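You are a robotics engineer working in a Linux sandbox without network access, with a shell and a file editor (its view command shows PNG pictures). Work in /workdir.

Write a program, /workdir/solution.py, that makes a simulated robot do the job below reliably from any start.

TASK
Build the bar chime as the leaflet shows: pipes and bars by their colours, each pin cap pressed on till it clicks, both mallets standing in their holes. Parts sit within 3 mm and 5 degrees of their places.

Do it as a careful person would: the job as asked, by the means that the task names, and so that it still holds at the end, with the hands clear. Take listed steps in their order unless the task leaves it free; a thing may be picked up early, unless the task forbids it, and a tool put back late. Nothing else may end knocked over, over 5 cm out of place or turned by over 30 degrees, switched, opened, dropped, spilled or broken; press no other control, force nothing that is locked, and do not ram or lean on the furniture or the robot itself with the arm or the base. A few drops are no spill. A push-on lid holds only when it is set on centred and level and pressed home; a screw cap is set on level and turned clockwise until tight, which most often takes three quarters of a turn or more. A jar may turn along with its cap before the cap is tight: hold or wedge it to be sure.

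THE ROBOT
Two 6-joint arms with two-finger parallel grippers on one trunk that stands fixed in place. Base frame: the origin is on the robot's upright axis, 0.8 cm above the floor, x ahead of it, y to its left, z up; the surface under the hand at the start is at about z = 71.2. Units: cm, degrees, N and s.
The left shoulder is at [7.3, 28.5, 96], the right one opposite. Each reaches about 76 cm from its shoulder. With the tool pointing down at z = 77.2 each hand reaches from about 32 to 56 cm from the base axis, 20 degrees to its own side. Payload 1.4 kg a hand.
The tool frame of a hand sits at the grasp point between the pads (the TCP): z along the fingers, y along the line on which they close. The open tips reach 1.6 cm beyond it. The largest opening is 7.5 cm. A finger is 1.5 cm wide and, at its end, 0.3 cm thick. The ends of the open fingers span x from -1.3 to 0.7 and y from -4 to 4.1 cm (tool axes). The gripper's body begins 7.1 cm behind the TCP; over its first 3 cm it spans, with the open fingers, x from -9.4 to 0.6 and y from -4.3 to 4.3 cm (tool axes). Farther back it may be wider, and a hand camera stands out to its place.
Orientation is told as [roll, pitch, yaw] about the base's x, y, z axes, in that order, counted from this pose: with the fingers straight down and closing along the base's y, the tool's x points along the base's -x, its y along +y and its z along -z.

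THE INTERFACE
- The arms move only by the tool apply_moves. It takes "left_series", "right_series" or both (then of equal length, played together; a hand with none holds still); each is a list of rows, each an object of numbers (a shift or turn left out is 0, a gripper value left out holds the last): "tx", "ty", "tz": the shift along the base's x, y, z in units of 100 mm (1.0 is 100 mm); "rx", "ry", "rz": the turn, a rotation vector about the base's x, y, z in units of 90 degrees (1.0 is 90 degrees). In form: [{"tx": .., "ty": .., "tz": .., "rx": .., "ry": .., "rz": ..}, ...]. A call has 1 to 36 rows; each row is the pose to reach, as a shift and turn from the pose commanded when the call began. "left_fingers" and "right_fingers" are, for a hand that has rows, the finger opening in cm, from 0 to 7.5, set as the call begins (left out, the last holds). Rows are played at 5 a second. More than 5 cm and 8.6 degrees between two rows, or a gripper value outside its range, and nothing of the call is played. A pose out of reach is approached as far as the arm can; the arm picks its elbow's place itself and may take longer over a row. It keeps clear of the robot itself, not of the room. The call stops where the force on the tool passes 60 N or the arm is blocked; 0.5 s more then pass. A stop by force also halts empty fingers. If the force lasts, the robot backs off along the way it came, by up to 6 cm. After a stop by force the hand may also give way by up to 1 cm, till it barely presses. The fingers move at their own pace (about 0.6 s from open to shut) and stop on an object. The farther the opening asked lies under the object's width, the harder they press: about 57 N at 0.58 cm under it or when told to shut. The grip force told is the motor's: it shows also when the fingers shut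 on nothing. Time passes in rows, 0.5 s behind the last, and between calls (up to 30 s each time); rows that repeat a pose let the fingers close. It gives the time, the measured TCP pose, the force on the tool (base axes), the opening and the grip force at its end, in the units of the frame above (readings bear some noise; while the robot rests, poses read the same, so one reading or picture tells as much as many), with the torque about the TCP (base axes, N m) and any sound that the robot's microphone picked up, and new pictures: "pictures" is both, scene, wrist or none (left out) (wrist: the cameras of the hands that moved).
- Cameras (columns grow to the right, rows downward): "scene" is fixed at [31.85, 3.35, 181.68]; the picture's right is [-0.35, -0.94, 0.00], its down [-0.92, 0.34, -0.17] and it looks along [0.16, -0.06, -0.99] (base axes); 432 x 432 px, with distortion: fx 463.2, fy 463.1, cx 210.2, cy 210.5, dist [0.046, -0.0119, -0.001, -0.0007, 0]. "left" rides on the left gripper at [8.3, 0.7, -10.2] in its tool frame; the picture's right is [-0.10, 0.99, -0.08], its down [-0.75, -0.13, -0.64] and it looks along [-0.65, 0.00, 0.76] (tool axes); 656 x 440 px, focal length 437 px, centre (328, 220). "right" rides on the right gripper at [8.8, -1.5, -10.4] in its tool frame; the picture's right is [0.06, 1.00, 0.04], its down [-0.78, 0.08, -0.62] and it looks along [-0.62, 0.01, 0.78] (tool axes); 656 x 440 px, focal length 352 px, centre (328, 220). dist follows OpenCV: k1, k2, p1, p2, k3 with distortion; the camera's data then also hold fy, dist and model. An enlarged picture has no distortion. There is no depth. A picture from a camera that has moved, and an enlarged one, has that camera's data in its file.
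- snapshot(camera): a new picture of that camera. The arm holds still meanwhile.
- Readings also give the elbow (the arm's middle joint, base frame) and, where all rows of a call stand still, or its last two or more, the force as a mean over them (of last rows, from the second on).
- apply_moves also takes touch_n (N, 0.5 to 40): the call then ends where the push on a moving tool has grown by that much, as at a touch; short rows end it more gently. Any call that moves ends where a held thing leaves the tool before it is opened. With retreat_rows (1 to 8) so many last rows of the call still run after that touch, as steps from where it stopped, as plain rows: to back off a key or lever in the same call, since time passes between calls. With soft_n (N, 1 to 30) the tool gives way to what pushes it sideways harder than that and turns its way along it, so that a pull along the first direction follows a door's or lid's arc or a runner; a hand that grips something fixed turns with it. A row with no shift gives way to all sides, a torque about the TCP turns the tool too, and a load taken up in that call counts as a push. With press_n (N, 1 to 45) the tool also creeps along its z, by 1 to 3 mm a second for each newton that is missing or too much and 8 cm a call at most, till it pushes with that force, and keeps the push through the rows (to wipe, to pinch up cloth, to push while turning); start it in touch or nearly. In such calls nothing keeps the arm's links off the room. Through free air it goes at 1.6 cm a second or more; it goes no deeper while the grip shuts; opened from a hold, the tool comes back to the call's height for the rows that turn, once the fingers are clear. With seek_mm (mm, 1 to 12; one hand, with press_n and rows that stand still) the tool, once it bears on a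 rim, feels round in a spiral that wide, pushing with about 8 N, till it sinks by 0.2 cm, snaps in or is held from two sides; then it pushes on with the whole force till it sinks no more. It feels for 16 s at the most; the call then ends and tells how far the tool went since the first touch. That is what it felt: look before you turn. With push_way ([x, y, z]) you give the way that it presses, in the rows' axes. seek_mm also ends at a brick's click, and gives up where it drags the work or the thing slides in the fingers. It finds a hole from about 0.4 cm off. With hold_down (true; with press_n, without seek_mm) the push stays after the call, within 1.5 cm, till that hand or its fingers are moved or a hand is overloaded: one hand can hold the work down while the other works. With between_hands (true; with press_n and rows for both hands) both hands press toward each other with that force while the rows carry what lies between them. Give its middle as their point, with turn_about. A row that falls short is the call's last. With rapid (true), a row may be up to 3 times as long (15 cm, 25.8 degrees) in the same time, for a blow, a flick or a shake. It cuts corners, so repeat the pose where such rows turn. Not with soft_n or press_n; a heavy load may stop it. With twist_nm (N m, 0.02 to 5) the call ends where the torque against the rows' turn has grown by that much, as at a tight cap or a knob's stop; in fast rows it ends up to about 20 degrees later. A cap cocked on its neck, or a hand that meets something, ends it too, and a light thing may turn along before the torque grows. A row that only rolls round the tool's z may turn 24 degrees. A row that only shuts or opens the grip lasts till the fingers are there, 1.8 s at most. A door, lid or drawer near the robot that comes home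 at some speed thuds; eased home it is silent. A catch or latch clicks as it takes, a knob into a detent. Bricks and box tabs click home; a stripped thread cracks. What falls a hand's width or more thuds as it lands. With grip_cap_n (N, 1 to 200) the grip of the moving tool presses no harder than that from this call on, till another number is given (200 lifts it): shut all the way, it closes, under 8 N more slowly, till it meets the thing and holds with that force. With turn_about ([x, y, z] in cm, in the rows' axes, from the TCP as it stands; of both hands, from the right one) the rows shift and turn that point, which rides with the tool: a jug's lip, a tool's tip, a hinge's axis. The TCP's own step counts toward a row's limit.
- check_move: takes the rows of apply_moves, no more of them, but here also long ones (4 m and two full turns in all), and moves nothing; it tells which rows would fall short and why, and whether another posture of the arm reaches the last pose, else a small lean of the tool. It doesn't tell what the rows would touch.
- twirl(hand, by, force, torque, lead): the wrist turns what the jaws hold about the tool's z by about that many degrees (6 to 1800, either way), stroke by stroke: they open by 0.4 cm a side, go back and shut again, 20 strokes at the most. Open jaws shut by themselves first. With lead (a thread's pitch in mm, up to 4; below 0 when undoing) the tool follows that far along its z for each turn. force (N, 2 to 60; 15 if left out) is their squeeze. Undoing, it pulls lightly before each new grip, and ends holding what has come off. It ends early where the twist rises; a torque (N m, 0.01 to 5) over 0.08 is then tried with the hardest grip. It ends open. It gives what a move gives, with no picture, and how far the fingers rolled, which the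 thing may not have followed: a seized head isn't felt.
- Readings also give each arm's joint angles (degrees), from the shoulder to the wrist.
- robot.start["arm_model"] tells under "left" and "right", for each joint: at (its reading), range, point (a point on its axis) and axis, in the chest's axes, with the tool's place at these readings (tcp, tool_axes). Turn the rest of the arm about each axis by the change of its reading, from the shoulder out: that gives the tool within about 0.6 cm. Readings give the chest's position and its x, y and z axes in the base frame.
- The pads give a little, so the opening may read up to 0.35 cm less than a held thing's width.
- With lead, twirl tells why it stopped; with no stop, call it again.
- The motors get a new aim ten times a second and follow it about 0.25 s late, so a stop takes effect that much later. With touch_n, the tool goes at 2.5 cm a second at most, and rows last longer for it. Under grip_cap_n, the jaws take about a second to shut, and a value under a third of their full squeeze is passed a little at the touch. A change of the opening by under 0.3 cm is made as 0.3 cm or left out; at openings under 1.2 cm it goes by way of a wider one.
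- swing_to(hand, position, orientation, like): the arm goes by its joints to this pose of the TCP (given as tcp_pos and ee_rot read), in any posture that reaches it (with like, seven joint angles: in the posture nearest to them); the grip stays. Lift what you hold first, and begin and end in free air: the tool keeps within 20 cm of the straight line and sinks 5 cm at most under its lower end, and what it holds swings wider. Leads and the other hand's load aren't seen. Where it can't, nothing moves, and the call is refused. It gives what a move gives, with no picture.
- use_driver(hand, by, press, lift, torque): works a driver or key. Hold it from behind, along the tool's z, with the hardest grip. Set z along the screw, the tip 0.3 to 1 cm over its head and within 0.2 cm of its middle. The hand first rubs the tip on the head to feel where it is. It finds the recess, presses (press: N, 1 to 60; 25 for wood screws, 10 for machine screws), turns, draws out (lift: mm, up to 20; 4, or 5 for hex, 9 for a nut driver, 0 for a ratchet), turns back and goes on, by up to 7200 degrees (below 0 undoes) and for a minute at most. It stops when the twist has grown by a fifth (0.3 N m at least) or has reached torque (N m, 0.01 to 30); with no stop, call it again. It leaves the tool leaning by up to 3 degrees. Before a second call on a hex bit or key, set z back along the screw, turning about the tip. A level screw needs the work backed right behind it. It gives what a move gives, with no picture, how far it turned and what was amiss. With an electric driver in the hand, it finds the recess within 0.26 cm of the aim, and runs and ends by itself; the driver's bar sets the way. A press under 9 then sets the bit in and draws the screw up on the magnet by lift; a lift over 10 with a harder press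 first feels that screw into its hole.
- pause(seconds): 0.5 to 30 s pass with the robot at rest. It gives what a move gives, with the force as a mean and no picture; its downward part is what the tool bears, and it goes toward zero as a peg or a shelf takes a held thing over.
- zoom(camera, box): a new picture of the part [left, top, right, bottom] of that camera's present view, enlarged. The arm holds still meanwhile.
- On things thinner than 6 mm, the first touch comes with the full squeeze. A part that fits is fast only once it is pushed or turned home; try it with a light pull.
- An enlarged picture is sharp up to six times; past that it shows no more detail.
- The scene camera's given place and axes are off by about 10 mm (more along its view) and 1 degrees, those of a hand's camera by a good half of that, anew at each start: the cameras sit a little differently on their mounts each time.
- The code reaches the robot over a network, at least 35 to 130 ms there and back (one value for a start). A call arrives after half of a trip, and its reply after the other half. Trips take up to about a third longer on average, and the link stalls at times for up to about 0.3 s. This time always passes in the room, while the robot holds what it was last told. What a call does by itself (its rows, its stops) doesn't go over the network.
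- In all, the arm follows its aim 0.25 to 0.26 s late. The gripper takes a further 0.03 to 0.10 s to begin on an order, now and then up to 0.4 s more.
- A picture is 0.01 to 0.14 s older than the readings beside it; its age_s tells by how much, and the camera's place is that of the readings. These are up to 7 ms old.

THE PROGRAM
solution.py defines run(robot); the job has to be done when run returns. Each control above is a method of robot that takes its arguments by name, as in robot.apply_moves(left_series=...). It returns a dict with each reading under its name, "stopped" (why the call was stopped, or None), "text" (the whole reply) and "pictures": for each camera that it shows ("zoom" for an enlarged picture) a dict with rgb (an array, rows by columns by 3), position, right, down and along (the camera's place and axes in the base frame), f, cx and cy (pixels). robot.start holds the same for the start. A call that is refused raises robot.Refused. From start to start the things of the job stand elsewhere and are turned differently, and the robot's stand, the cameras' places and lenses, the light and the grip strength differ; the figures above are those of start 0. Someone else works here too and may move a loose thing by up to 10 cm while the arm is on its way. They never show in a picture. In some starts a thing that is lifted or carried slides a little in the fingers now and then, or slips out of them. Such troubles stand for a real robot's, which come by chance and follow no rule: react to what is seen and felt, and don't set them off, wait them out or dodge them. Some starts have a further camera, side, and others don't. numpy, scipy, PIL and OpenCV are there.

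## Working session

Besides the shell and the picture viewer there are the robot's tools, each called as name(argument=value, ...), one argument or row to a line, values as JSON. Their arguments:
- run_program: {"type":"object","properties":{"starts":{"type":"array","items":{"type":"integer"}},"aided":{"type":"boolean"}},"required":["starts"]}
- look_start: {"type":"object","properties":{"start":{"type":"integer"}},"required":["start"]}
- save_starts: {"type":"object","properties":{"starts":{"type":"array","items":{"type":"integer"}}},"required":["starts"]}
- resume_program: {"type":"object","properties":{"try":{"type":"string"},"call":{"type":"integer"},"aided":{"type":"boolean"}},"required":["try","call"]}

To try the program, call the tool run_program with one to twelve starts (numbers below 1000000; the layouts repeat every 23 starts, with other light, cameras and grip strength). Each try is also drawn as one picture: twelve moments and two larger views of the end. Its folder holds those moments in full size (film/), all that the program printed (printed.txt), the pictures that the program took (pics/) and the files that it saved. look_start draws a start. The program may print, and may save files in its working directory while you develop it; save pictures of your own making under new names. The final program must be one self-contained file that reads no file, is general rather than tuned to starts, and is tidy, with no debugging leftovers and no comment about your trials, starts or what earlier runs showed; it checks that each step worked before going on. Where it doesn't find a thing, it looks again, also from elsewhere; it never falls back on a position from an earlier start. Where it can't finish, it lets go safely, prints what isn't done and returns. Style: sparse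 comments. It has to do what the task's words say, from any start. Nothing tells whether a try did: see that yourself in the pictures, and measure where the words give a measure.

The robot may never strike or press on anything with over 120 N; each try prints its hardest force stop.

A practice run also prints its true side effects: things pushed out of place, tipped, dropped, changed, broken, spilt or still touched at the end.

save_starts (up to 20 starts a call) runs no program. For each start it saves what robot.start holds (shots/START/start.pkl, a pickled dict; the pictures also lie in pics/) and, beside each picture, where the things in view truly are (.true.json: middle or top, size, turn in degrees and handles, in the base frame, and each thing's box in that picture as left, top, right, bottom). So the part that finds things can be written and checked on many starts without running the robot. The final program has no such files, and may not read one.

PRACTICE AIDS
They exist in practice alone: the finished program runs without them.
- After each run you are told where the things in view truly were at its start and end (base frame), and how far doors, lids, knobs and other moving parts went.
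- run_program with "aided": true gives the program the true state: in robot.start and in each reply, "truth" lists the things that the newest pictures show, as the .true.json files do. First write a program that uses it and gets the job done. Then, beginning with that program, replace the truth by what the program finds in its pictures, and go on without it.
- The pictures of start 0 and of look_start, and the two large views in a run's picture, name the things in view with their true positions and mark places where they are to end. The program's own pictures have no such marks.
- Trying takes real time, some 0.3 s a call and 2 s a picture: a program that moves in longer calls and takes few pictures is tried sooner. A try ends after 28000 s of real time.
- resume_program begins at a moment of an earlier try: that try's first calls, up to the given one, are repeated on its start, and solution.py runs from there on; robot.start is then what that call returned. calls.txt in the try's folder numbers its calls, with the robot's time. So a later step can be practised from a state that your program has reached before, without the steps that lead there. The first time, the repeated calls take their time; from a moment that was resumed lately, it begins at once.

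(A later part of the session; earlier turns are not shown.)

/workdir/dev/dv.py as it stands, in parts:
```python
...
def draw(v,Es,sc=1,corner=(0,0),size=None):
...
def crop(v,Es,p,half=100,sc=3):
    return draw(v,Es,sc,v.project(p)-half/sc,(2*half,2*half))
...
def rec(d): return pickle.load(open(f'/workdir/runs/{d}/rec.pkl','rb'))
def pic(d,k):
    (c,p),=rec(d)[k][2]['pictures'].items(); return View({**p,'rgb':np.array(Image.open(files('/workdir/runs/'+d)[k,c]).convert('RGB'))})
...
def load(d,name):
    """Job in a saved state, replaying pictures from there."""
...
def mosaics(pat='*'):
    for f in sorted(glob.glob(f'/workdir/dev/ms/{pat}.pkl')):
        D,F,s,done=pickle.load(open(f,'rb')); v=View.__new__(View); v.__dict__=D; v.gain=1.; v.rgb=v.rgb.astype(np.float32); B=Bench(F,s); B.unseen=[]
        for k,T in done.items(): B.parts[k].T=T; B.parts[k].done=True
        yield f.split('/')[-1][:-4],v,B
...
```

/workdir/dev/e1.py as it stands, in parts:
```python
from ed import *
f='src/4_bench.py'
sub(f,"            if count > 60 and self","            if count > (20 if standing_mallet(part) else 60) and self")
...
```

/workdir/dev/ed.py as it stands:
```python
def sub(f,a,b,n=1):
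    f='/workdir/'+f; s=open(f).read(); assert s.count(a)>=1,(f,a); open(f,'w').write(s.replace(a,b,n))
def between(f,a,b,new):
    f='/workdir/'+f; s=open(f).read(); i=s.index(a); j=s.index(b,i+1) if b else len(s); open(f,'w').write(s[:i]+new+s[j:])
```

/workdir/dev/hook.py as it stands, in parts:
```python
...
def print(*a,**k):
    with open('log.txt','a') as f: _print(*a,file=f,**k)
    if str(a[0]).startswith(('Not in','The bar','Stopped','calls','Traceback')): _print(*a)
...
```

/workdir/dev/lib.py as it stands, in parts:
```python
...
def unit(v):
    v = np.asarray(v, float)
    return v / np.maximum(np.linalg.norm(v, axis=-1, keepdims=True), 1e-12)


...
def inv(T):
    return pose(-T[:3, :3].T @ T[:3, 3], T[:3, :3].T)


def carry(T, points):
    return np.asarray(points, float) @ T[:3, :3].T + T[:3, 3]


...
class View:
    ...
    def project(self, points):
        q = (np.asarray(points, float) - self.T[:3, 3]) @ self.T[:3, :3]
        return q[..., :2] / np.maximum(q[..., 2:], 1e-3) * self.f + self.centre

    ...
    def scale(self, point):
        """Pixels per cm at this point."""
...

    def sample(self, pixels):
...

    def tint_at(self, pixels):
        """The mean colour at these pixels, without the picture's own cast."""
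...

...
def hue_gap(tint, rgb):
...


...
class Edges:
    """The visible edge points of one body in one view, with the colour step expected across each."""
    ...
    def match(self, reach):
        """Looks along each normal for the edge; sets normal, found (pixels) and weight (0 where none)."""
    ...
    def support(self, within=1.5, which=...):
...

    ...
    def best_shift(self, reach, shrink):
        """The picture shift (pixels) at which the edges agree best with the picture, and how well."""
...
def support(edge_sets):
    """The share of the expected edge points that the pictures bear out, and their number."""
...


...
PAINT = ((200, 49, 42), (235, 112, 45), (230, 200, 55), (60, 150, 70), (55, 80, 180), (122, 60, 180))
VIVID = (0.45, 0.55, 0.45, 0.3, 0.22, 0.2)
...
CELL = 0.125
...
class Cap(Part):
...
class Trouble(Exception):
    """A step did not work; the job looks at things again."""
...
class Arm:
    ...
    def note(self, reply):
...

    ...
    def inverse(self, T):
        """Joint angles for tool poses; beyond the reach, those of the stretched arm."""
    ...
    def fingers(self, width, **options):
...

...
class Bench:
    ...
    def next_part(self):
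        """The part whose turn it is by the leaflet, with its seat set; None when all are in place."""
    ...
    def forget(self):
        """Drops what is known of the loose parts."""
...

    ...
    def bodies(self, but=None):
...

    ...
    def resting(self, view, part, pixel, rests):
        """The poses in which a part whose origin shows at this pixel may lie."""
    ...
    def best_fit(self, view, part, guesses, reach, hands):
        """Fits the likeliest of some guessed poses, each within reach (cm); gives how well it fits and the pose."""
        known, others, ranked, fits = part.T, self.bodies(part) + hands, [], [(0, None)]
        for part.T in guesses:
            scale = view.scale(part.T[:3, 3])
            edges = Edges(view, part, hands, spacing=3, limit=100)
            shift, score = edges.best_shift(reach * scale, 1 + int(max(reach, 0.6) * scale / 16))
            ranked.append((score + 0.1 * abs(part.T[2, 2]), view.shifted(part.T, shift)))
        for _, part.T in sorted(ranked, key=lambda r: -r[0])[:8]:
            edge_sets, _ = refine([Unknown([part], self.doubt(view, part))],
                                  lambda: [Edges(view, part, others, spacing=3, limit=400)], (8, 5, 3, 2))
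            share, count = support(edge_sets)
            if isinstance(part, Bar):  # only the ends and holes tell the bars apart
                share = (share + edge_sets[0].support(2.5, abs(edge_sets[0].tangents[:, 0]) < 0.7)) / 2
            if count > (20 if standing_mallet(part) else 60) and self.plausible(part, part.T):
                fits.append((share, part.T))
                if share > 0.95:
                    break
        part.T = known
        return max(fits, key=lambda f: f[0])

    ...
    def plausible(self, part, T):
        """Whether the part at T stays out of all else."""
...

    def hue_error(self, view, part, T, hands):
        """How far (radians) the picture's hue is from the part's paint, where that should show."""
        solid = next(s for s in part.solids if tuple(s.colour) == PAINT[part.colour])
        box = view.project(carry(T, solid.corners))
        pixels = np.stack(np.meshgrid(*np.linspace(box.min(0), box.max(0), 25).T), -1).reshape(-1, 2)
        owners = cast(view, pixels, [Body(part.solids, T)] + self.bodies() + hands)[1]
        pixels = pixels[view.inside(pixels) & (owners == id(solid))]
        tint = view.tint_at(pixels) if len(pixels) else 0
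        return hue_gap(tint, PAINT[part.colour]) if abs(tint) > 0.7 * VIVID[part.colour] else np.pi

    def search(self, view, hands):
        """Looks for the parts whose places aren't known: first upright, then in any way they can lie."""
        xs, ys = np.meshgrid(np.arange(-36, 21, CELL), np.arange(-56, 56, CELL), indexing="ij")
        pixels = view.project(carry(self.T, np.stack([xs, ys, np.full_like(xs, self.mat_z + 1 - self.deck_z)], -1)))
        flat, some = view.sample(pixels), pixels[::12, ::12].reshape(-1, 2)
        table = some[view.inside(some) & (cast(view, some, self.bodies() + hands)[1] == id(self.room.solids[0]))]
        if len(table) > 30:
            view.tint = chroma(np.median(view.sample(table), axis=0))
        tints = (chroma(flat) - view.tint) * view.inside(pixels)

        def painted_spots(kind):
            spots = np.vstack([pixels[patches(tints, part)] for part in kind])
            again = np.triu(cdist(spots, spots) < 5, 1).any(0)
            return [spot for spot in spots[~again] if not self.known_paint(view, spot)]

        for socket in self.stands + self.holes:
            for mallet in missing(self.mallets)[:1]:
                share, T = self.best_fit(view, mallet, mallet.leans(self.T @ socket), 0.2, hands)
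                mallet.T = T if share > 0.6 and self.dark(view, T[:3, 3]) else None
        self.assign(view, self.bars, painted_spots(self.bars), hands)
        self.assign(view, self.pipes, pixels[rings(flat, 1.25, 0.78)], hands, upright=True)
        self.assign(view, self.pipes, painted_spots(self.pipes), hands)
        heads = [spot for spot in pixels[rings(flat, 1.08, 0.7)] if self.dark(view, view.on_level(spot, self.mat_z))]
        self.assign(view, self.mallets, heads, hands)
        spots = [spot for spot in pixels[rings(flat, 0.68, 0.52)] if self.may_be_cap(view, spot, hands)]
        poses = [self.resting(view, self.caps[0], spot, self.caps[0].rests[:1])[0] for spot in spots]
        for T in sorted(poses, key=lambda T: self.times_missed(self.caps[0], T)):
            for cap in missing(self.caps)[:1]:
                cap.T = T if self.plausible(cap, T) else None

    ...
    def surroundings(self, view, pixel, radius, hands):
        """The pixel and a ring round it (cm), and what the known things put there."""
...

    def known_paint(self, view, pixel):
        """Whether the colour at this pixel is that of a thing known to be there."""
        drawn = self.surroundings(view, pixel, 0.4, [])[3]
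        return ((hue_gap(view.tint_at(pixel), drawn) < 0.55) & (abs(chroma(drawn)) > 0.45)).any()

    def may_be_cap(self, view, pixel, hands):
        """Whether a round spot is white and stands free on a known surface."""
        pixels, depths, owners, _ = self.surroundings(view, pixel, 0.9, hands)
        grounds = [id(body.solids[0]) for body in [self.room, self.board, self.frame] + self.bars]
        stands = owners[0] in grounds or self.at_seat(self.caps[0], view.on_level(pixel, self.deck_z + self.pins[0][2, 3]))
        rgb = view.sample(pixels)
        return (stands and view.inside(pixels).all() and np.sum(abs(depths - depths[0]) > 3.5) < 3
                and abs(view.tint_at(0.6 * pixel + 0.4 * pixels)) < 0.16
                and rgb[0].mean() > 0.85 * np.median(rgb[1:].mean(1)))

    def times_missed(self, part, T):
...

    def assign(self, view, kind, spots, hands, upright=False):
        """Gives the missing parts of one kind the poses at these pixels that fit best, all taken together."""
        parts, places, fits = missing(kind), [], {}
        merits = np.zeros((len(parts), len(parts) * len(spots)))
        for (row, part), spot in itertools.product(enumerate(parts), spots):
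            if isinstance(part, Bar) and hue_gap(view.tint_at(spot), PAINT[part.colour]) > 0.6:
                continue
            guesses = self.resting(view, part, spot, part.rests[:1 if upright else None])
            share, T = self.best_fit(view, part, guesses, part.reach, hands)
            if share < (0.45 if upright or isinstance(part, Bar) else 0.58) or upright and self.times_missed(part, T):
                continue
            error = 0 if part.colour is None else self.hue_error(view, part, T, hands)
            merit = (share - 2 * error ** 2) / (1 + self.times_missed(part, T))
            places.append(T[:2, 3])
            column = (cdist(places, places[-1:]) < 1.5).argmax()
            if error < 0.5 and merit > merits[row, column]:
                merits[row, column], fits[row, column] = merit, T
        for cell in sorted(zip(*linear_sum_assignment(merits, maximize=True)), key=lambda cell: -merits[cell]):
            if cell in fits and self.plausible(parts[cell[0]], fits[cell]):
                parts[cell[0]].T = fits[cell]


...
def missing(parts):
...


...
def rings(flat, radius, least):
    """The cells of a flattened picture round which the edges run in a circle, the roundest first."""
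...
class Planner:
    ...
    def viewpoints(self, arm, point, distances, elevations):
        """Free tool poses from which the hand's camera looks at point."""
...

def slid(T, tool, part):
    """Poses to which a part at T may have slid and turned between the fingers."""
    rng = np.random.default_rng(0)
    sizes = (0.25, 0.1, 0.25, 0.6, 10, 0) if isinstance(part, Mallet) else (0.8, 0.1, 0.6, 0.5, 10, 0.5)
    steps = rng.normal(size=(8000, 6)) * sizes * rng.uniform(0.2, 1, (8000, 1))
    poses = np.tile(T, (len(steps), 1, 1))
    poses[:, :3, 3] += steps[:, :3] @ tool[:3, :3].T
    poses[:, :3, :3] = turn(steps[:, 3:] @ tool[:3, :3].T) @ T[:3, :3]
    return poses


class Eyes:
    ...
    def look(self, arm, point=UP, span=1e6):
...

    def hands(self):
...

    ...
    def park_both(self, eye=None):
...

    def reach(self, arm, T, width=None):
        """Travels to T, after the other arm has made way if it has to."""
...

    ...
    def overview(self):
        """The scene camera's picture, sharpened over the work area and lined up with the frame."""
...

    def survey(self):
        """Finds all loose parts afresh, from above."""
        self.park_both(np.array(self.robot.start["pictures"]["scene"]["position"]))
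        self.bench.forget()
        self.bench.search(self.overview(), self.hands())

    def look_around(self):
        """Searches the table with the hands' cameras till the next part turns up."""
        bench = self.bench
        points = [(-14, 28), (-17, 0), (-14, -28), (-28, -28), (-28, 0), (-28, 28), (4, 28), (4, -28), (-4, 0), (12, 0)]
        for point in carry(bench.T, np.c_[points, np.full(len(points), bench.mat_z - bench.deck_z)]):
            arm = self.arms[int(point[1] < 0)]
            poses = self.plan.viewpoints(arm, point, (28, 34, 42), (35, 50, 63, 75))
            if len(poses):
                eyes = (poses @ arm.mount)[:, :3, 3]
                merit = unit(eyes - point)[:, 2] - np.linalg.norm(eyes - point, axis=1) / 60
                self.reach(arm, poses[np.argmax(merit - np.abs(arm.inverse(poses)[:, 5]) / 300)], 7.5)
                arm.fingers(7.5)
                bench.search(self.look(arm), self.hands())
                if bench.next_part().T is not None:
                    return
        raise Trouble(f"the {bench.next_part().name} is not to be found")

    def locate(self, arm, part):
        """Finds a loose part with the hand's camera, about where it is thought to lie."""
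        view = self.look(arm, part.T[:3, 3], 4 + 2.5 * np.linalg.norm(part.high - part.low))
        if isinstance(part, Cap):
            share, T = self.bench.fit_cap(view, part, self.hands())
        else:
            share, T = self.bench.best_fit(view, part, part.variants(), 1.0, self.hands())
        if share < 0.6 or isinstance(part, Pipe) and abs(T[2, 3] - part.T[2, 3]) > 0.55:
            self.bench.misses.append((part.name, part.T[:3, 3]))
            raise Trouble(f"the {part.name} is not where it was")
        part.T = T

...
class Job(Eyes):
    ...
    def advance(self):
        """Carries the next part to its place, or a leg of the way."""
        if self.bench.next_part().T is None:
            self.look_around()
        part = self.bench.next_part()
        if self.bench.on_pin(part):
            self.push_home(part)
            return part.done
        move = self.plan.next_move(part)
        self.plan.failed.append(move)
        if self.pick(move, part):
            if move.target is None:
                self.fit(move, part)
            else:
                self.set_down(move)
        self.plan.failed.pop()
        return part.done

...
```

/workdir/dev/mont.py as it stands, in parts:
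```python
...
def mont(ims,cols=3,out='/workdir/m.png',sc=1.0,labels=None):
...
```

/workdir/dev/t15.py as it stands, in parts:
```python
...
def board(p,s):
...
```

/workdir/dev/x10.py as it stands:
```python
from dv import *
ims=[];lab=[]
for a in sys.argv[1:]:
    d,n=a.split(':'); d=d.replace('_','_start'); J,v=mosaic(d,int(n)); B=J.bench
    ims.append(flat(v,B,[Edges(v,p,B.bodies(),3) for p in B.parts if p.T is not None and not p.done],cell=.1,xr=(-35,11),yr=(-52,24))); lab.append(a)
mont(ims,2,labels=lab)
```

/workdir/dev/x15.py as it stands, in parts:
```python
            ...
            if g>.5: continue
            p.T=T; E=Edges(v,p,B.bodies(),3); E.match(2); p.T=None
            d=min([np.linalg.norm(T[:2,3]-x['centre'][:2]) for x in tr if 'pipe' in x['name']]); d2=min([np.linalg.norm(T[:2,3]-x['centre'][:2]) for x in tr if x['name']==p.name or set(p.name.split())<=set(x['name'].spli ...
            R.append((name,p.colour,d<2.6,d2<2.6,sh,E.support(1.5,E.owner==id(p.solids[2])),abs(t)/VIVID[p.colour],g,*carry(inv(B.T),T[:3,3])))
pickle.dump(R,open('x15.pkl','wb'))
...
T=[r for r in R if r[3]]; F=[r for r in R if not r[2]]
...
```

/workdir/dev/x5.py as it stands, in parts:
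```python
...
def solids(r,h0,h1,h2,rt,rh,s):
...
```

```bash
cd /workdir/dev && sed -i 's/E.match(2); p.T=None/E.match(2); rim=E.support(1.5,E.owner==id(p.solids[2])); p.T=None/; s/sh,E.support(1.5,E.owner==id(p.solids\[2\])),abs/sh,rim,abs/' x15.py && (time python x15.py > x15.out 2>&1 &) ; cat > x16.py <<'E'
from dv import *
d='028_start28'; ims=[]
for k in (586,589,672):
    J,S=load(d,'st_583'); B=J.bench
    last=rec(d)[k-1][2]
    for a in J.arms: a.note(last)
    a=J.arms[rec(d)[k][1]['camera']=='right']; v=pic(d,k); v.T=a.T@a.mount
    for c in B.caps[:0]: pass
    extra=[Cap(B.s) for _ in range(5)]; B.caps+=extra; B.parts+=extra
    B.search(v,J.hands())
    found=[c for c in B.caps if not c.done and c.T is not None]
    print(k,[carry(inv(B.T),c.T[:3,3]) for c in found])
    im=draw(v,[])
    for c in found: cv2.circle(im,tuple(int(x) for x in v.project(c.T[:3,3])),18,(255,0,255),1)
    ims.append(im)
mont(ims,2)
E
python x16.py
```

```text
586 []
589 [array([-6.2 ,  8.  , -7.22])]
672 []
```

View /workdir/m.png

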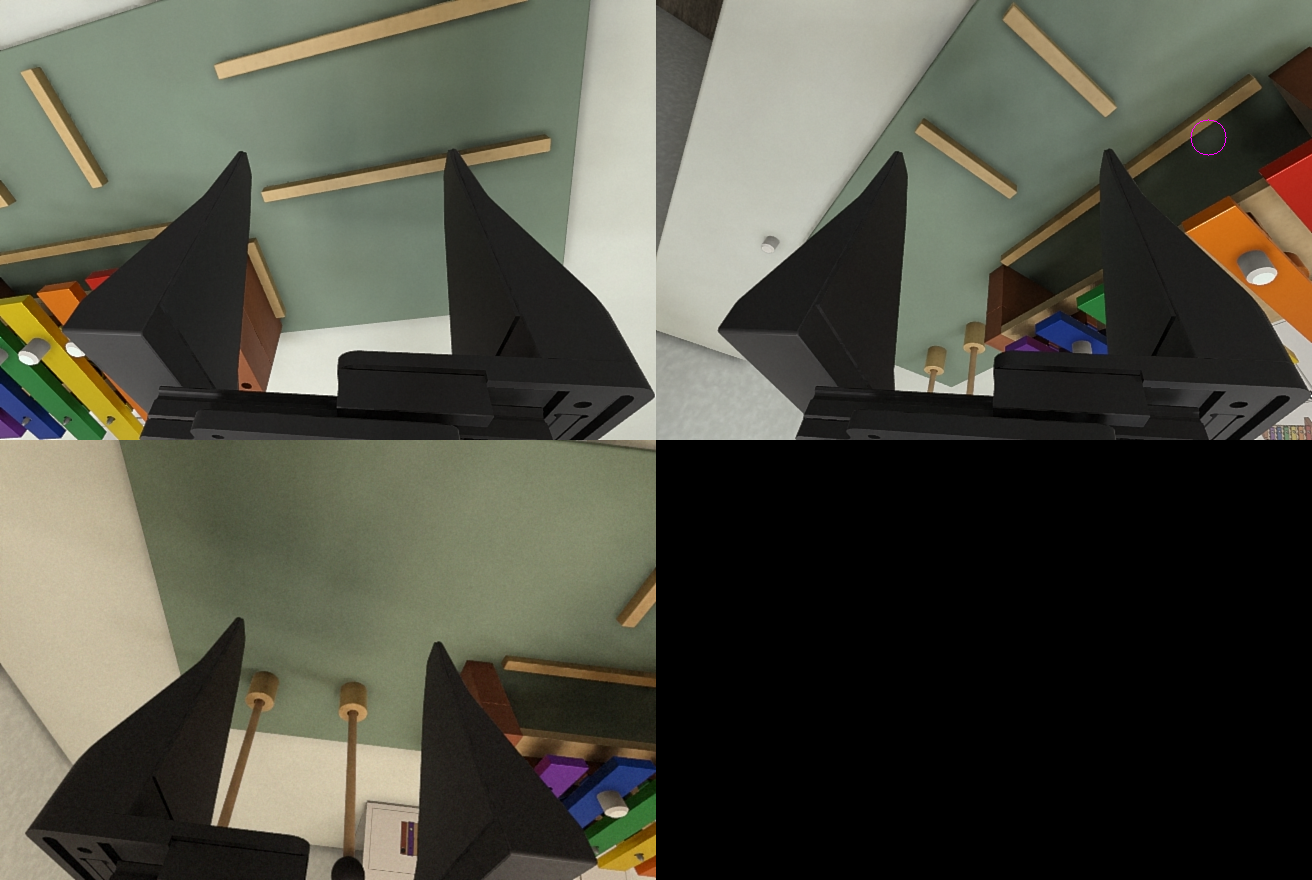

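```bash
cd /workdir/dev && cat > x17.py <<'E'
from dv import *
ims=[];lab=[]
for name,v,B in mosaics('*'):
    if all(p.done for p in B.caps): continue
    xs, ys = np.meshgrid(np.arange(-36, 21, CELL), np.arange(-56, 56, CELL), indexing="ij")
    pixels = v.project(carry(B.T, np.stack([xs, ys, np.full_like(xs, B.mat_z + 1 - B.deck_z)], -1)))
    if not all(p.done for p in B.bars): continue
    B.search(v,[]); fl=v.sample(pixels)
    n=sum(c.T is not None for c in B.caps); seen=set()
    for c in B.caps:
        if not c.done: c.T=None
    out=[]
    for th in (.52,.47,.42,.37,.32):
        for spot in pixels[rings(fl,.68,th)]:
            if tuple(spot) in seen: continue
            seen.add(tuple(spot))
            if B.may_be_cap(v,spot,[]):
                px,_,ow,_=B.surroundings(v,spot,.9,[]); rgb=v.sample(px); r=rgb[0].mean()/np.median(rgb[1:].mean(1))
                out.append(f"{th}{'m' if ow[0]==id(B.board.solids[0]) else 't'}{r:.2f}")
                if th<.5: ims.append(draw(v,[],2,spot-20,(80,80))); lab.append(f'{th}')
    print(name,n,*out)
mont(ims,16,labels=lab)
E
python x17.py | cut -c1-260; cat x15.out
```

```text
020_09_404 6 0.52m2.13 0.52t1.46 0.52t1.44 0.52t1.42 0.52t1.49 0.52t1.37 0.32m0.89 0.32t1.08 0.32m0.91 0.32m1.05
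020_09_484 6 0.52t2.04 0.52t1.47 0.52m2.18 0.52t1.44 0.52t1.42 0.52t1.50 0.32m0.92 0.32m0.90 0.32t1.10 0.32m1.03 0.32m1.04
020_09_541 6 0.52t1.46 0.52t2.03 0.52t1.15 0.52m2.14 0.52t1.45 0.52t1.41 0.32m0.89 0.32m0.92 0.32t1.08 0.32m1.03
023_01_390 6 0.52m1.95 0.52m2.00 0.52m1.96 0.52m2.00 0.52t1.16 0.52t1.21 0.42m1.07 0.37m1.06 0.32m1.01 0.32m1.02
023_02_397 6 0.52m2.30 0.52m2.25 0.52m2.26 0.52t1.50 0.52t1.64 0.52t1.56 0.32m1.01 0.32m0.91
023_02_497 6 0.52t1.95 0.52t1.40 0.52m2.24 0.52t1.17 0.52t1.48 0.52t1.64 0.32m1.04 0.32m0.90 0.32m0.92
023_02_553 6 0.52t1.96 0.52t1.91 0.52t1.41 0.52t1.17 0.52t1.49 0.52t1.65 0.32m0.91 0.32m1.04 0.32m0.89
023_08_365 6 0.52m2.13 0.52m2.13 0.52m2.06 0.52m2.09 0.52m2.09 0.52t1.47 0.37t1.02 0.32t0.99 0.32t1.00 0.32m0.95 0.32m0.92
023_10_411 6 0.52m2.23 0.52t1.75 0.52t2.31 0.52t1.41 0.52t1.50 0.52t1.46 0.32m1.14 0.32m1.02 0.32m0.88
025_06_376 6 0.52t1.50 0.52t1.40 0.52t1.49 0.52t1.42 0.52t1.41 0.52t1.38 0.37m0.90 0.32m0.86
025_08_387 6 0.52m2.12 0.52m2.09 0.52m2.17 0.52m2.13 0.52m2.19 0.52t1.45 0.37t1.01 0.32m0.85 0.32m0.92 0.32t1.02
025_10_397 6 0.52m2.19 0.52t2.25 0.52t1.72 0.52t1.51 0.52t1.40 0.52t1.46 0.32t1.09 0.32m1.10 0.32m1.05 0.32m0.86
025_10_439 6 0.52t2.63 0.52m2.20 0.52t2.27 0.52t1.72 0.52t1.50 0.52t1.45 0.32t1.07 0.32m1.05 0.32m0.87 0.32m1.09
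025_10_484 6 0.52t2.61 0.52t1.76 0.52m2.21 0.52t2.27 0.52t1.51 0.52t1.48 0.32t1.08 0.32m1.03 0.32m0.86 0.32m1.15
025_10_570 6 0.52t2.41 0.52t1.76 0.52t2.63 0.52t1.43 0.52t1.49 0.52t1.46 0.32t1.10 0.32m0.86 0.32m1.11 0.32m1.04
025_11_1219 6 0.52t2.19 0.52t1.51 0.52m2.08 0.52t1.19 0.52t1.16 0.52t1.13 0.32m0.88 0.32m0.93
025_11_1923 5 0.52t2.18 0.52t1.54 0.52t1.11 0.52t1.15 0.52t1.85 0.32m0.86
025_11_2165 5 0.52t1.75 0.52t2.25 0.52t1.53 0.52t1.10 0.52t1.95 0.32m0.85
025_11_2252 5 0.52t1.75 0.52t2.19 0.52t1.51 0.52t1.12 0.52t1.85 0.32m0.85
025_11_397 6 0.52m2.05 0.52m2.04 0.52t1.13 0.52t1.16 0.52t1.15 0.52t1.10 0.32m0.85 0.32m0.92
025_24_429 6 0.52m2.19 0.52m2.22 0.52m2.23 0.52m2.28 0.52t1.56 0.52t1.49 0.37m1.01 0.32m1.05 0.32m0.91 0.32m0.94 0.32m0.88
025_26_390 6 0.52m1.98 0.52m1.98 0.52t1.46 0.52t1.20 0.52t1.18 0.52t1.14 0.42t1.14 0.37t1.10 0.32m1.12 0.32m0.85 0.32m0.86
025_26_494 6 0.52t1.92 0.52t1.43 0.52m1.98 0.52t1.23 0.52t1.20 0.52t1.17 0.42m0.94 0.42t1.13 0.37t1.11 0.37t1.09 0.32m0.88 0.32m1.05
028_23_508 6 0.52m2.01 0.52m2.03 0.52t1.22 0.52t1.32 0.52t1.24 0.52t1.31 0.32m1.05 0.32m0.87 0.32m0.92
028_25_384 6 0.52m1.97 0.52m1.98 0.52m1.94 0.52t1.14 0.52t1.12 0.52t1.10 0.32m1.07 0.32m1.03 0.32m1.03
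028_27_497 6 0.52m2.19 0.52m2.21 0.52t1.70 0.52t1.42 0.52t1.43 0.52t1.42 0.32t1.09 0.32m0.91
028_28_409 5 0.52m1.61 0.52m1.71 0.52m1.70 0.52m1.61 0.52m1.50 0.47t1.08 0.37t1.12 0.37m1.03 0.32m0.90 0.32t0.90 0.32m1.02 0.32t1.17 0.32t0.91
028_28_583 5 0.52t1.87 0.52t1.65 0.52t1.44 0.52t1.18 0.52t1.07 0.47t1.07 0.37m0.93 0.37t1.13 0.32t1.04 0.32m0.90 0.32t0.92 0.32t1.17
028_30_362 6 0.52m2.23 0.52m2.30 0.52t1.88 0.52t1.58 0.52t1.50 0.52t1.50 0.37t1.36 0.32m0.92
028_32_364 6 0.52m2.16 0.52t1.44 0.52t1.42 0.52t1.43 0.52t1.40 0.52t1.98 0.37m1.10
```

View /workdir/m.png

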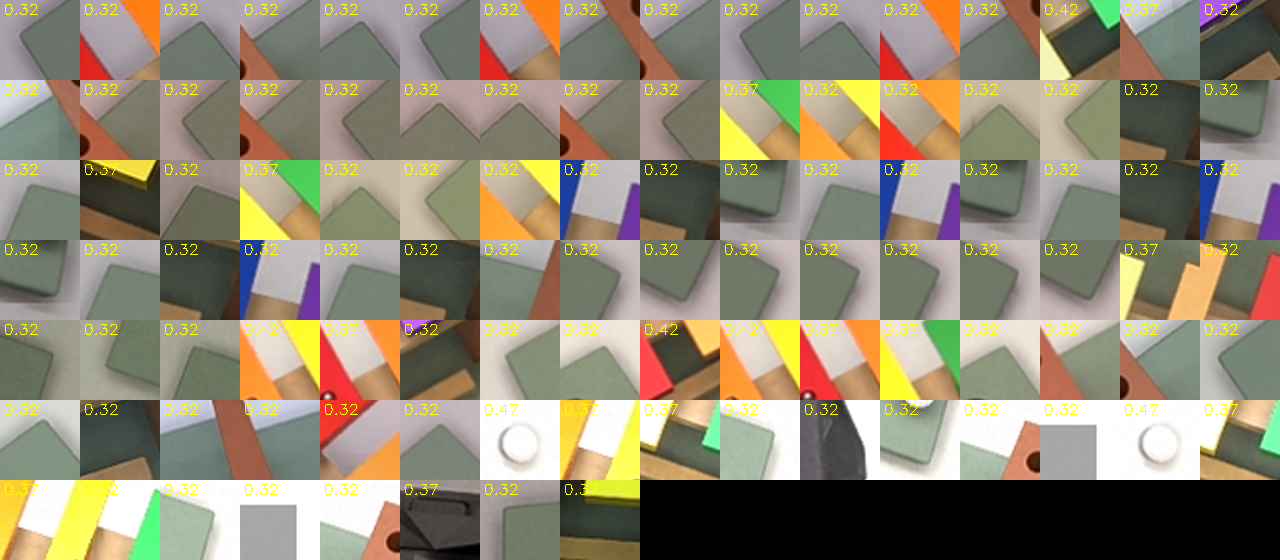

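```bash
cd /workdir/dev; pgrep -fa x15.py; sleep 20; cat x15.out
```

```text
219 462
true lowest share
028_27_090 green 0.35 1.00 0.65 0.09 -10.80 -23.03 -3.54
028_27_057 green 0.37 1.00 0.64 0.09 -10.80 -23.03 -3.54
028_27_090 purple 0.38 1.00 1.10 0.19 -13.10 -33.52 -4.85
028_27_205 purple 0.38 1.00 1.11 0.19 -13.10 -33.52 -4.85
025_24_057 purple 0.39 1.00 1.28 0.15 -9.77 -15.40 -5.08
025_24_140 purple 0.39 1.00 1.29 0.15 -9.76 -15.40 -5.08
false highest share
028_30_063 yellow 0.88 0.97 1.20 0.01 -5.37 -19.25 -2.75
028_28_058 red 0.85 1.00 0.92 0.07 -7.74 -21.45 -1.06
028_28_058 orange 0.84 1.00 0.74 0.41 -7.51 -21.54 -1.96
028_30_063 orange 0.83 1.00 0.99 0.39 -5.60 -19.15 -1.96
020_00_137 orange 0.83 1.00 0.84 0.02 -20.43 12.01 -1.88
020_00_137 yellow 0.82 1.00 1.01 0.37 -20.41 12.08 -2.64
true lowest rim
025_26_058 yellow 0.61 0.00 1.14 0.01 -8.02 -19.52 -2.59
025_24_140 yellow 0.58 0.07 0.90 0.08 -2.78 -19.05 -2.72
025_24_057 yellow 0.58 0.11 0.90 0.08 -2.78 -19.05 -2.72
023_02_062 yellow 0.68 0.23 1.61 0.03 -13.69 -36.07 -2.63
028_32_060 yellow 0.75 0.24 2.06 0.00 -7.28 -35.81 -2.61
023_08_058 yellow 0.68 0.25 1.72 0.02 -13.18 -25.77 -2.74
false highest rim
020_00_137 orange 0.83 1.00 0.84 0.02 -20.43 12.01 -1.88
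020_00_137 yellow 0.82 1.00 1.01 0.37 -20.41 12.08 -2.64
028_28_058 red 0.85 1.00 0.92 0.07 -7.74 -21.45 -1.06
028_28_058 orange 0.84 1.00 0.74 0.41 -7.51 -21.54 -1.96
028_30_063 orange 0.83 1.00 0.99 0.39 -5.60 -19.15 -1.96
028_30_063 yellow 0.88 0.97 1.20 0.01 -5.37 -19.25 -2.75
true lowest vivid
028_27_057 orange 0.84 1.00 0.60 0.08 -14.94 -21.21 -1.85
028_27_090 orange 0.83 1.00 0.60 0.08 -14.94 -21.21 -1.85
028_27_057 green 0.37 1.00 0.64 0.09 -10.80 -23.03 -3.54
028_27_090 green 0.35 1.00 0.65 0.09 -10.80 -23.03 -3.54
025_11_060 green 0.57 1.00 0.75 0.06 -16.43 -20.28 -3.50
028_27_057 red 0.56 1.00 0.76 0.00 -16.36 -28.77 -1.00
false highest vivid
028_28_058 blue 0.50 0.80 1.25 0.08 -12.65 -16.90 -4.36
028_28_139 blue 0.48 0.77 1.24 0.08 -12.65 -16.90 -4.36
028_28_152 blue 0.48 0.77 1.24 0.08 -12.65 -16.89 -4.36
028_30_063 yellow 0.88 0.97 1.20 0.01 -5.37 -19.25 -2.75
028_28_058 yellow 0.80 0.77 1.19 0.07 -9.40 -27.00 -2.76
020_00_137 yellow 0.82 1.00 1.01 0.37 -20.41 12.08 -2.64
hue
007_07_000 purple 0.73 1.00 1.47 0.20 -12.91 -18.80 -5.12
028_27_090 purple 0.38 1.00 1.10 0.19 -13.10 -33.52 -4.85
028_27_057 purple 0.41 1.00 1.10 0.19 -13.10 -33.52 -4.85
028_27_205 purple 0.38 1.00 1.11 0.19 -13.10 -33.52 -4.85
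023_10_204 purple 0.85 1.00 1.36 0.19 -17.84 -24.84 -5.05
023_10_063 purple 0.84 1.00 1.37 0.19 -17.84 -24.85 -5.05
```

```bash
cd /workdir/dev && python - <<'E'
import pickle,numpy as np
R=pickle.load(open('x15.pkl','rb'))
sc=lambda r:max(r[4],(r[4]+r[5])/2)
F=[r for r in R if not any(q[0]==r[0] and sc(q)>.56 and np.hypot(q[8]-r[8],q[9]-r[9])<1.2 for q in R)]
for r in sorted(F,key=lambda r:-sc(r))[:10]: print(r[0],r[1],r[2],r[3],*[f'{x:.2f}' for x in (sc(r),*r[4:])])
print()
for r in sorted([r for r in R if r[3]],key=sc)[:6]: print(r[0],r[1],*[f'{x:.2f}' for x in (sc(r),*r[4:])])
E
```

```text
025_24_057 1 False False 0.38 0.38 0.03 0.35 0.18 -0.02 6.59 0.57
025_24_057 2 False False 0.34 0.34 0.26 0.11 0.16 -1.13 -29.22 -2.69
025_24_140 2 False False 0.32 0.32 0.15 0.11 0.16 -1.12 -29.29 -2.69
007_02_000 1 False False 0.32 0.24 0.39 0.26 0.14 1.34 -36.77 -1.89
025_24_140 2 False False 0.30 0.30 0.12 0.06 0.22 -1.10 -38.98 -2.68
007_06_000 2 False False 0.30 0.17 0.42 0.16 0.08 4.73 -33.86 -2.69
025_24_057 2 False False 0.30 0.30 0.03 0.45 0.24 -0.13 6.43 5.34
023_08_058 2 False False 0.29 0.29 0.04 0.12 0.36 2.07 -29.82 -2.70
025_24_057 2 False False 0.28 0.28 0.08 0.06 0.19 -1.16 -39.01 -2.68
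025_24_057 2 False False 0.28 0.28 0.00 0.47 0.24 -0.15 -2.12 5.34

025_24_057 2 0.58 0.58 0.11 0.90 0.08 -2.78 -19.05 -2.72
025_24_140 2 0.58 0.58 0.07 0.90 0.08 -2.78 -19.05 -2.72
025_26_058 2 0.61 0.61 0.00 1.14 0.01 -8.02 -19.52 -2.59
025_08_058 2 0.67 0.67 0.29 1.72 0.02 -13.20 -25.82 -2.75
028_27_090 3 0.68 0.35 1.00 0.65 0.09 -10.80 -23.03 -3.54
023_02_062 2 0.68 0.68 0.23 1.61 0.03 -13.69 -36.07 -2.63
```

```bash
cd /workdir/dev && python - <<'E'
from ed import *
f='src/4_bench.py'
sub(f,'''            if count > (20 if standing_mallet''','''            if isinstance(part, Pipe) and part.T[2, 2] > 0.9 and scale < 20:  # from afar the rim outshines the collar
                share = max(share, (share + edge_sets[0].support(which=edge_sets[0].owner == id(part.solids[2]))) / 2)
            if count > (20 if standing_mallet''')
sub(f,'''        return hue_gap(tint, PAINT[part.colour]) if abs(tint) > 0.7 * VIVID[part.colour] else np.pi''',
'''        thin = isinstance(part, Pipe) and T[2, 2] > 0.9
        return hue_gap(tint, PAINT[part.colour]) if abs(tint) > (0.4 if thin else 0.7) * VIVID[part.colour] else np.pi''')
sub(f,'''        drawn = self.surroundings(view, pixel, 0.4, [])[3]
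        return ((hue_gap(view.tint_at(pixel), drawn)''','''        pixels, _, _, drawn = self.surroundings(view, pixel, 0.4, [])
        return ((hue_gap(view.tint_at(pixels), drawn)''')
sub(f,'rings(flat, 0.68, 0.52)','rings(flat, 0.68, 0.45)')
sub(f,'''                cap.T = T if self.plausible(cap, T) else None''','''                cap.T = T if self.plausible(cap, T) and self.times_missed(cap, T) < 2 else None''')
sub(f,'''rgb[0].mean() > 0.85 * np.median(rgb[1:].mean(1)))''','''rgb[0].mean() > (1.2 if owners[0] == grounds[1] else 0.85) * np.median(rgb[1:].mean(1)))''')
sub(f,'''            if share < (0.45 if upright or isinstance(part, Bar) else 0.58) or upright and self.times_missed(part, T):
                continue''','''            if share < (0.45 if upright or isinstance(part, Bar) else 0.58) or self.times_missed(part, T) + upright > 1:
                continue''')
f='src/6_eyes.py'
between(f,'    def survey(self):','    def locate(','''    def survey(self):
        """Finds all loose parts afresh from above, and with the hands while a tall one or the next one is missing."""
        bench = self.bench
        self.park_both(np.array(self.robot.start["pictures"]["scene"]["position"]))
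        bench.forget()
        bench.search(self.overview(), self.hands())
        for x, y in SEARCHED:
            if missing(bench.pipes + bench.mallets + [bench.next_part()]):
                with suppress(Trouble):
                    self.search_near(carry(bench.T, (x, y, bench.mat_z - bench.deck_z)))
        if bench.next_part().T is None:
            bench.misses = []
            raise Trouble(f"the {bench.next_part().name} is not to be found")

    def search_near(self, point):
        arm = self.arms[int(point[1] < 0)]
        poses = self.plan.viewpoints(arm, point, (28, 34, 42), (35, 50, 63, 75))
        if len(poses):
            eyes = (poses @ arm.mount)[:, :3, 3]
            merit = unit(eyes - point)[:, 2] - np.linalg.norm(eyes - point, axis=1) / 60
            self.reach(arm, poses[np.argmax(merit - np.abs(arm.inverse(poses)[:, 5]) / 300)], 7.5)
            arm.fingers(7.5)
            self.bench.search(self.look(arm), self.hands())

''')
sub(f,'''def slid(T, tool, part):''','''SEARCHED = ((-14, -28), (-28, -28), (-17, 0), (-14, 28), (-28, 0), (-28, 28), (4, 28), (4, -28), (-4, 0), (12, 0))


def slid(T, tool, part):''')
sub('src/7_job.py','''        if self.bench.next_part().T is None:
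            self.look_around()
''','')
E
cat ../src/*.py > lib.py; (python u1.py '028_2[78]*' 1 > u1a.out &  python u1.py '025_2[46]*' 2 > u1b.out; wait); cat u1a.out u1b.out; python x10.py 028_28:139 028_28:152
```

```text
028_27_057 | 7s | red pipe 57 | green pipe 37 | purple pipe 41
028_27_090 | 6s | green pipe 35 | purple pipe 38
028_27_205 | 5s | purple pipe 38
028_27_352 | 4s
028_27_497 | 1s
028_27_647 | 1s
028_28_058 | 6s | red pipe 85!7.9 | yellow pipe 80!9.2 | green pipe 60 | blue pipe 47!4.9
028_28_139 | 5s | green pipe 63!10.1^86 | blue pipe 48!4.9 | MISSING pin cap
028_28_152 | 6s | MISSING green pipe | blue pipe 45!4.9
028_28_265 | 4s
028_28_409 | 1s
028_28_583 | 1s
028_28_721 | 1s
025_24_057 | 7s | yellow pipe 58 | green pipe 58 | purple pipe 37
025_24_140 | 7s | yellow pipe 59 | green pipe 64 | purple pipe 39
025_24_245 | 4s | purple pipe 41
025_24_285 | 4s
025_24_429 | 1s
025_24_586 | 1s
025_26_058 | 6s | red pipe 61 | orange pipe 52 | yellow pipe 61 | green pipe 58 | blue pipe 62 | purple pipe 57 | green bar 41
025_26_246 | 2s | green bar 40
025_26_390 | 1s
025_26_494 | 1s
025_26_608 | 1s
025_26_705 | 1s | mallet 86!12.9
```

View /workdir/m.png

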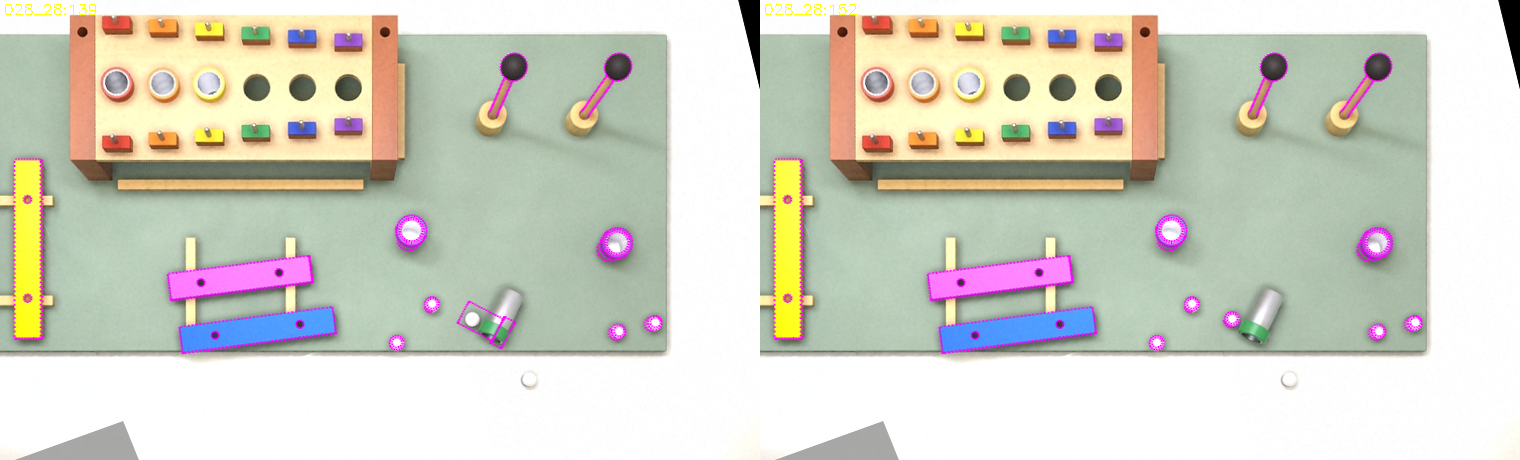

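```bash
cd /workdir/dev && grep SURVEY ../runs/028_start28/log.txt | head -3 | cut -c1-200; cat > x18.py <<'E'
from dv import *
ims=[];lab=[]
for name,v,B in mosaics('028_28_1*'):
    p=B.pipes[3]; spot=v.project(carry(B.T,(-22,-25.5,B.mat_z+1-B.deck_z)))
    R=[]
    for G in B.resting(v,p,spot,p.rests):
        p.T=G; scale=v.scale(G[:3,3]); E=Edges(v,p,[],spacing=3,limit=100); sh,sc=E.best_shift(p.reach*scale,1+int(max(p.reach,.6)*scale/16)); p.T=None
        s,T=B.best_fit(v,p,[G],p.reach,[]); R.append((sc,s,T,np.degrees(np.arctan2(*(inv(B.T)@G)[1::-1,2]))))
    print(name,*[f'{r[3]:.0f}:{r[0]:.2f}/{r[1]:.2f}' for r in R])
    for r in sorted(R,key=lambda r:-r[1])[:2]+[min(R,key=lambda r:abs(r[3]-152))]:
        p.T=r[2]; E=Edges(v,p,B.bodies(),3); E.match(2); ims.append(crop(v,[E],p.T[:3,3],240,4)); lab.append(f'{r[3]:.0f} {r[1]:.2f}')
    p.T=None
mont(ims,3,labels=lab)
E
python x18.py
```

```text
SURVEY 58 redp -8,-21,-1.1; orap -2,-39,-2.0; yelp -9,-27,-2.8; grep -14,-29,-3.8; blup -13,-17,-4.4; purp -14,-37,-5.2; redb -14,27,-6.8; orab -14,39,-6.8; yelb -14,21,-6.8; greb -14,33,-6.8; blub -2
SURVEY 139 grep -22,-26,-6.7^86; blup -13,-17,-4.4; purp -14,-37,-5.2; redb -14,27,-6.8; orab -14,38,-6.8; yelb -14,21,-6.8; greb -14,33,-6.8; blub -22,-2,-6.8; purb -17,-0,-6.8; pinc -22,-38,-7.2; pi
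SURVEY 152 grep ?; blup -13,-17,-4.4; purp -14,-37,-5.2; redb -14,27,-6.8; orab -14,39,-6.8; yelb -14,21,-6.8; greb -14,33,-6.8; blub -22,-2,-6.8; purb -17,-0,-6.8; pinc -22,-38,-7.2; pinc -21,-41,-7.
028_28_139 0:0.18/0.35 -102:0.18/0.31 -12:0.11/0.34 3:0.08/0.27 18:0.11/0.25 33:0.16/0.31 48:0.14/0.29 63:0.16/0.35 78:0.14/0.33 93:0.13/0.30 108:0.12/0.24 123:0.15/0.29 138:0.19/0.41 153:0.25/0.56 168:0.18/0.47 -177:0.16/0.31 -162:0.12/0.24 -147:0.12/0.28 -132:0.18/0.39 -117:0.19/0.62 -102:0.13/0.28 -87:0.14/0.33 -72:0.15/0.28 -57:0.12/0.30 -42:0.13/0.35 -27:0.17/0.40
028_28_152 0:0.18/0.34 -102:0.17/0.31 -12:0.12/0.34 3:0.08/0.24 18:0.11/0.29 33:0.15/0.34 48:0.13/0.28 63:0.16/0.33 78:0.14/0.35 93:0.14/0.29 108:0.12/0.22 123:0.16/0.31 138:0.18/0.41 153:0.25/0.58 168:0.18/0.41 -177:0.17/0.31 -162:0.12/0.31 -147:0.12/0.29 -132:0.18/0.38 -117:0.18/0.51 -102:0.13/0.36 -87:0.14/0.35 -72:0.15/0.30 -57:0.12/0.34 -42:0.14/0.35 -27:0.17/0.44
```

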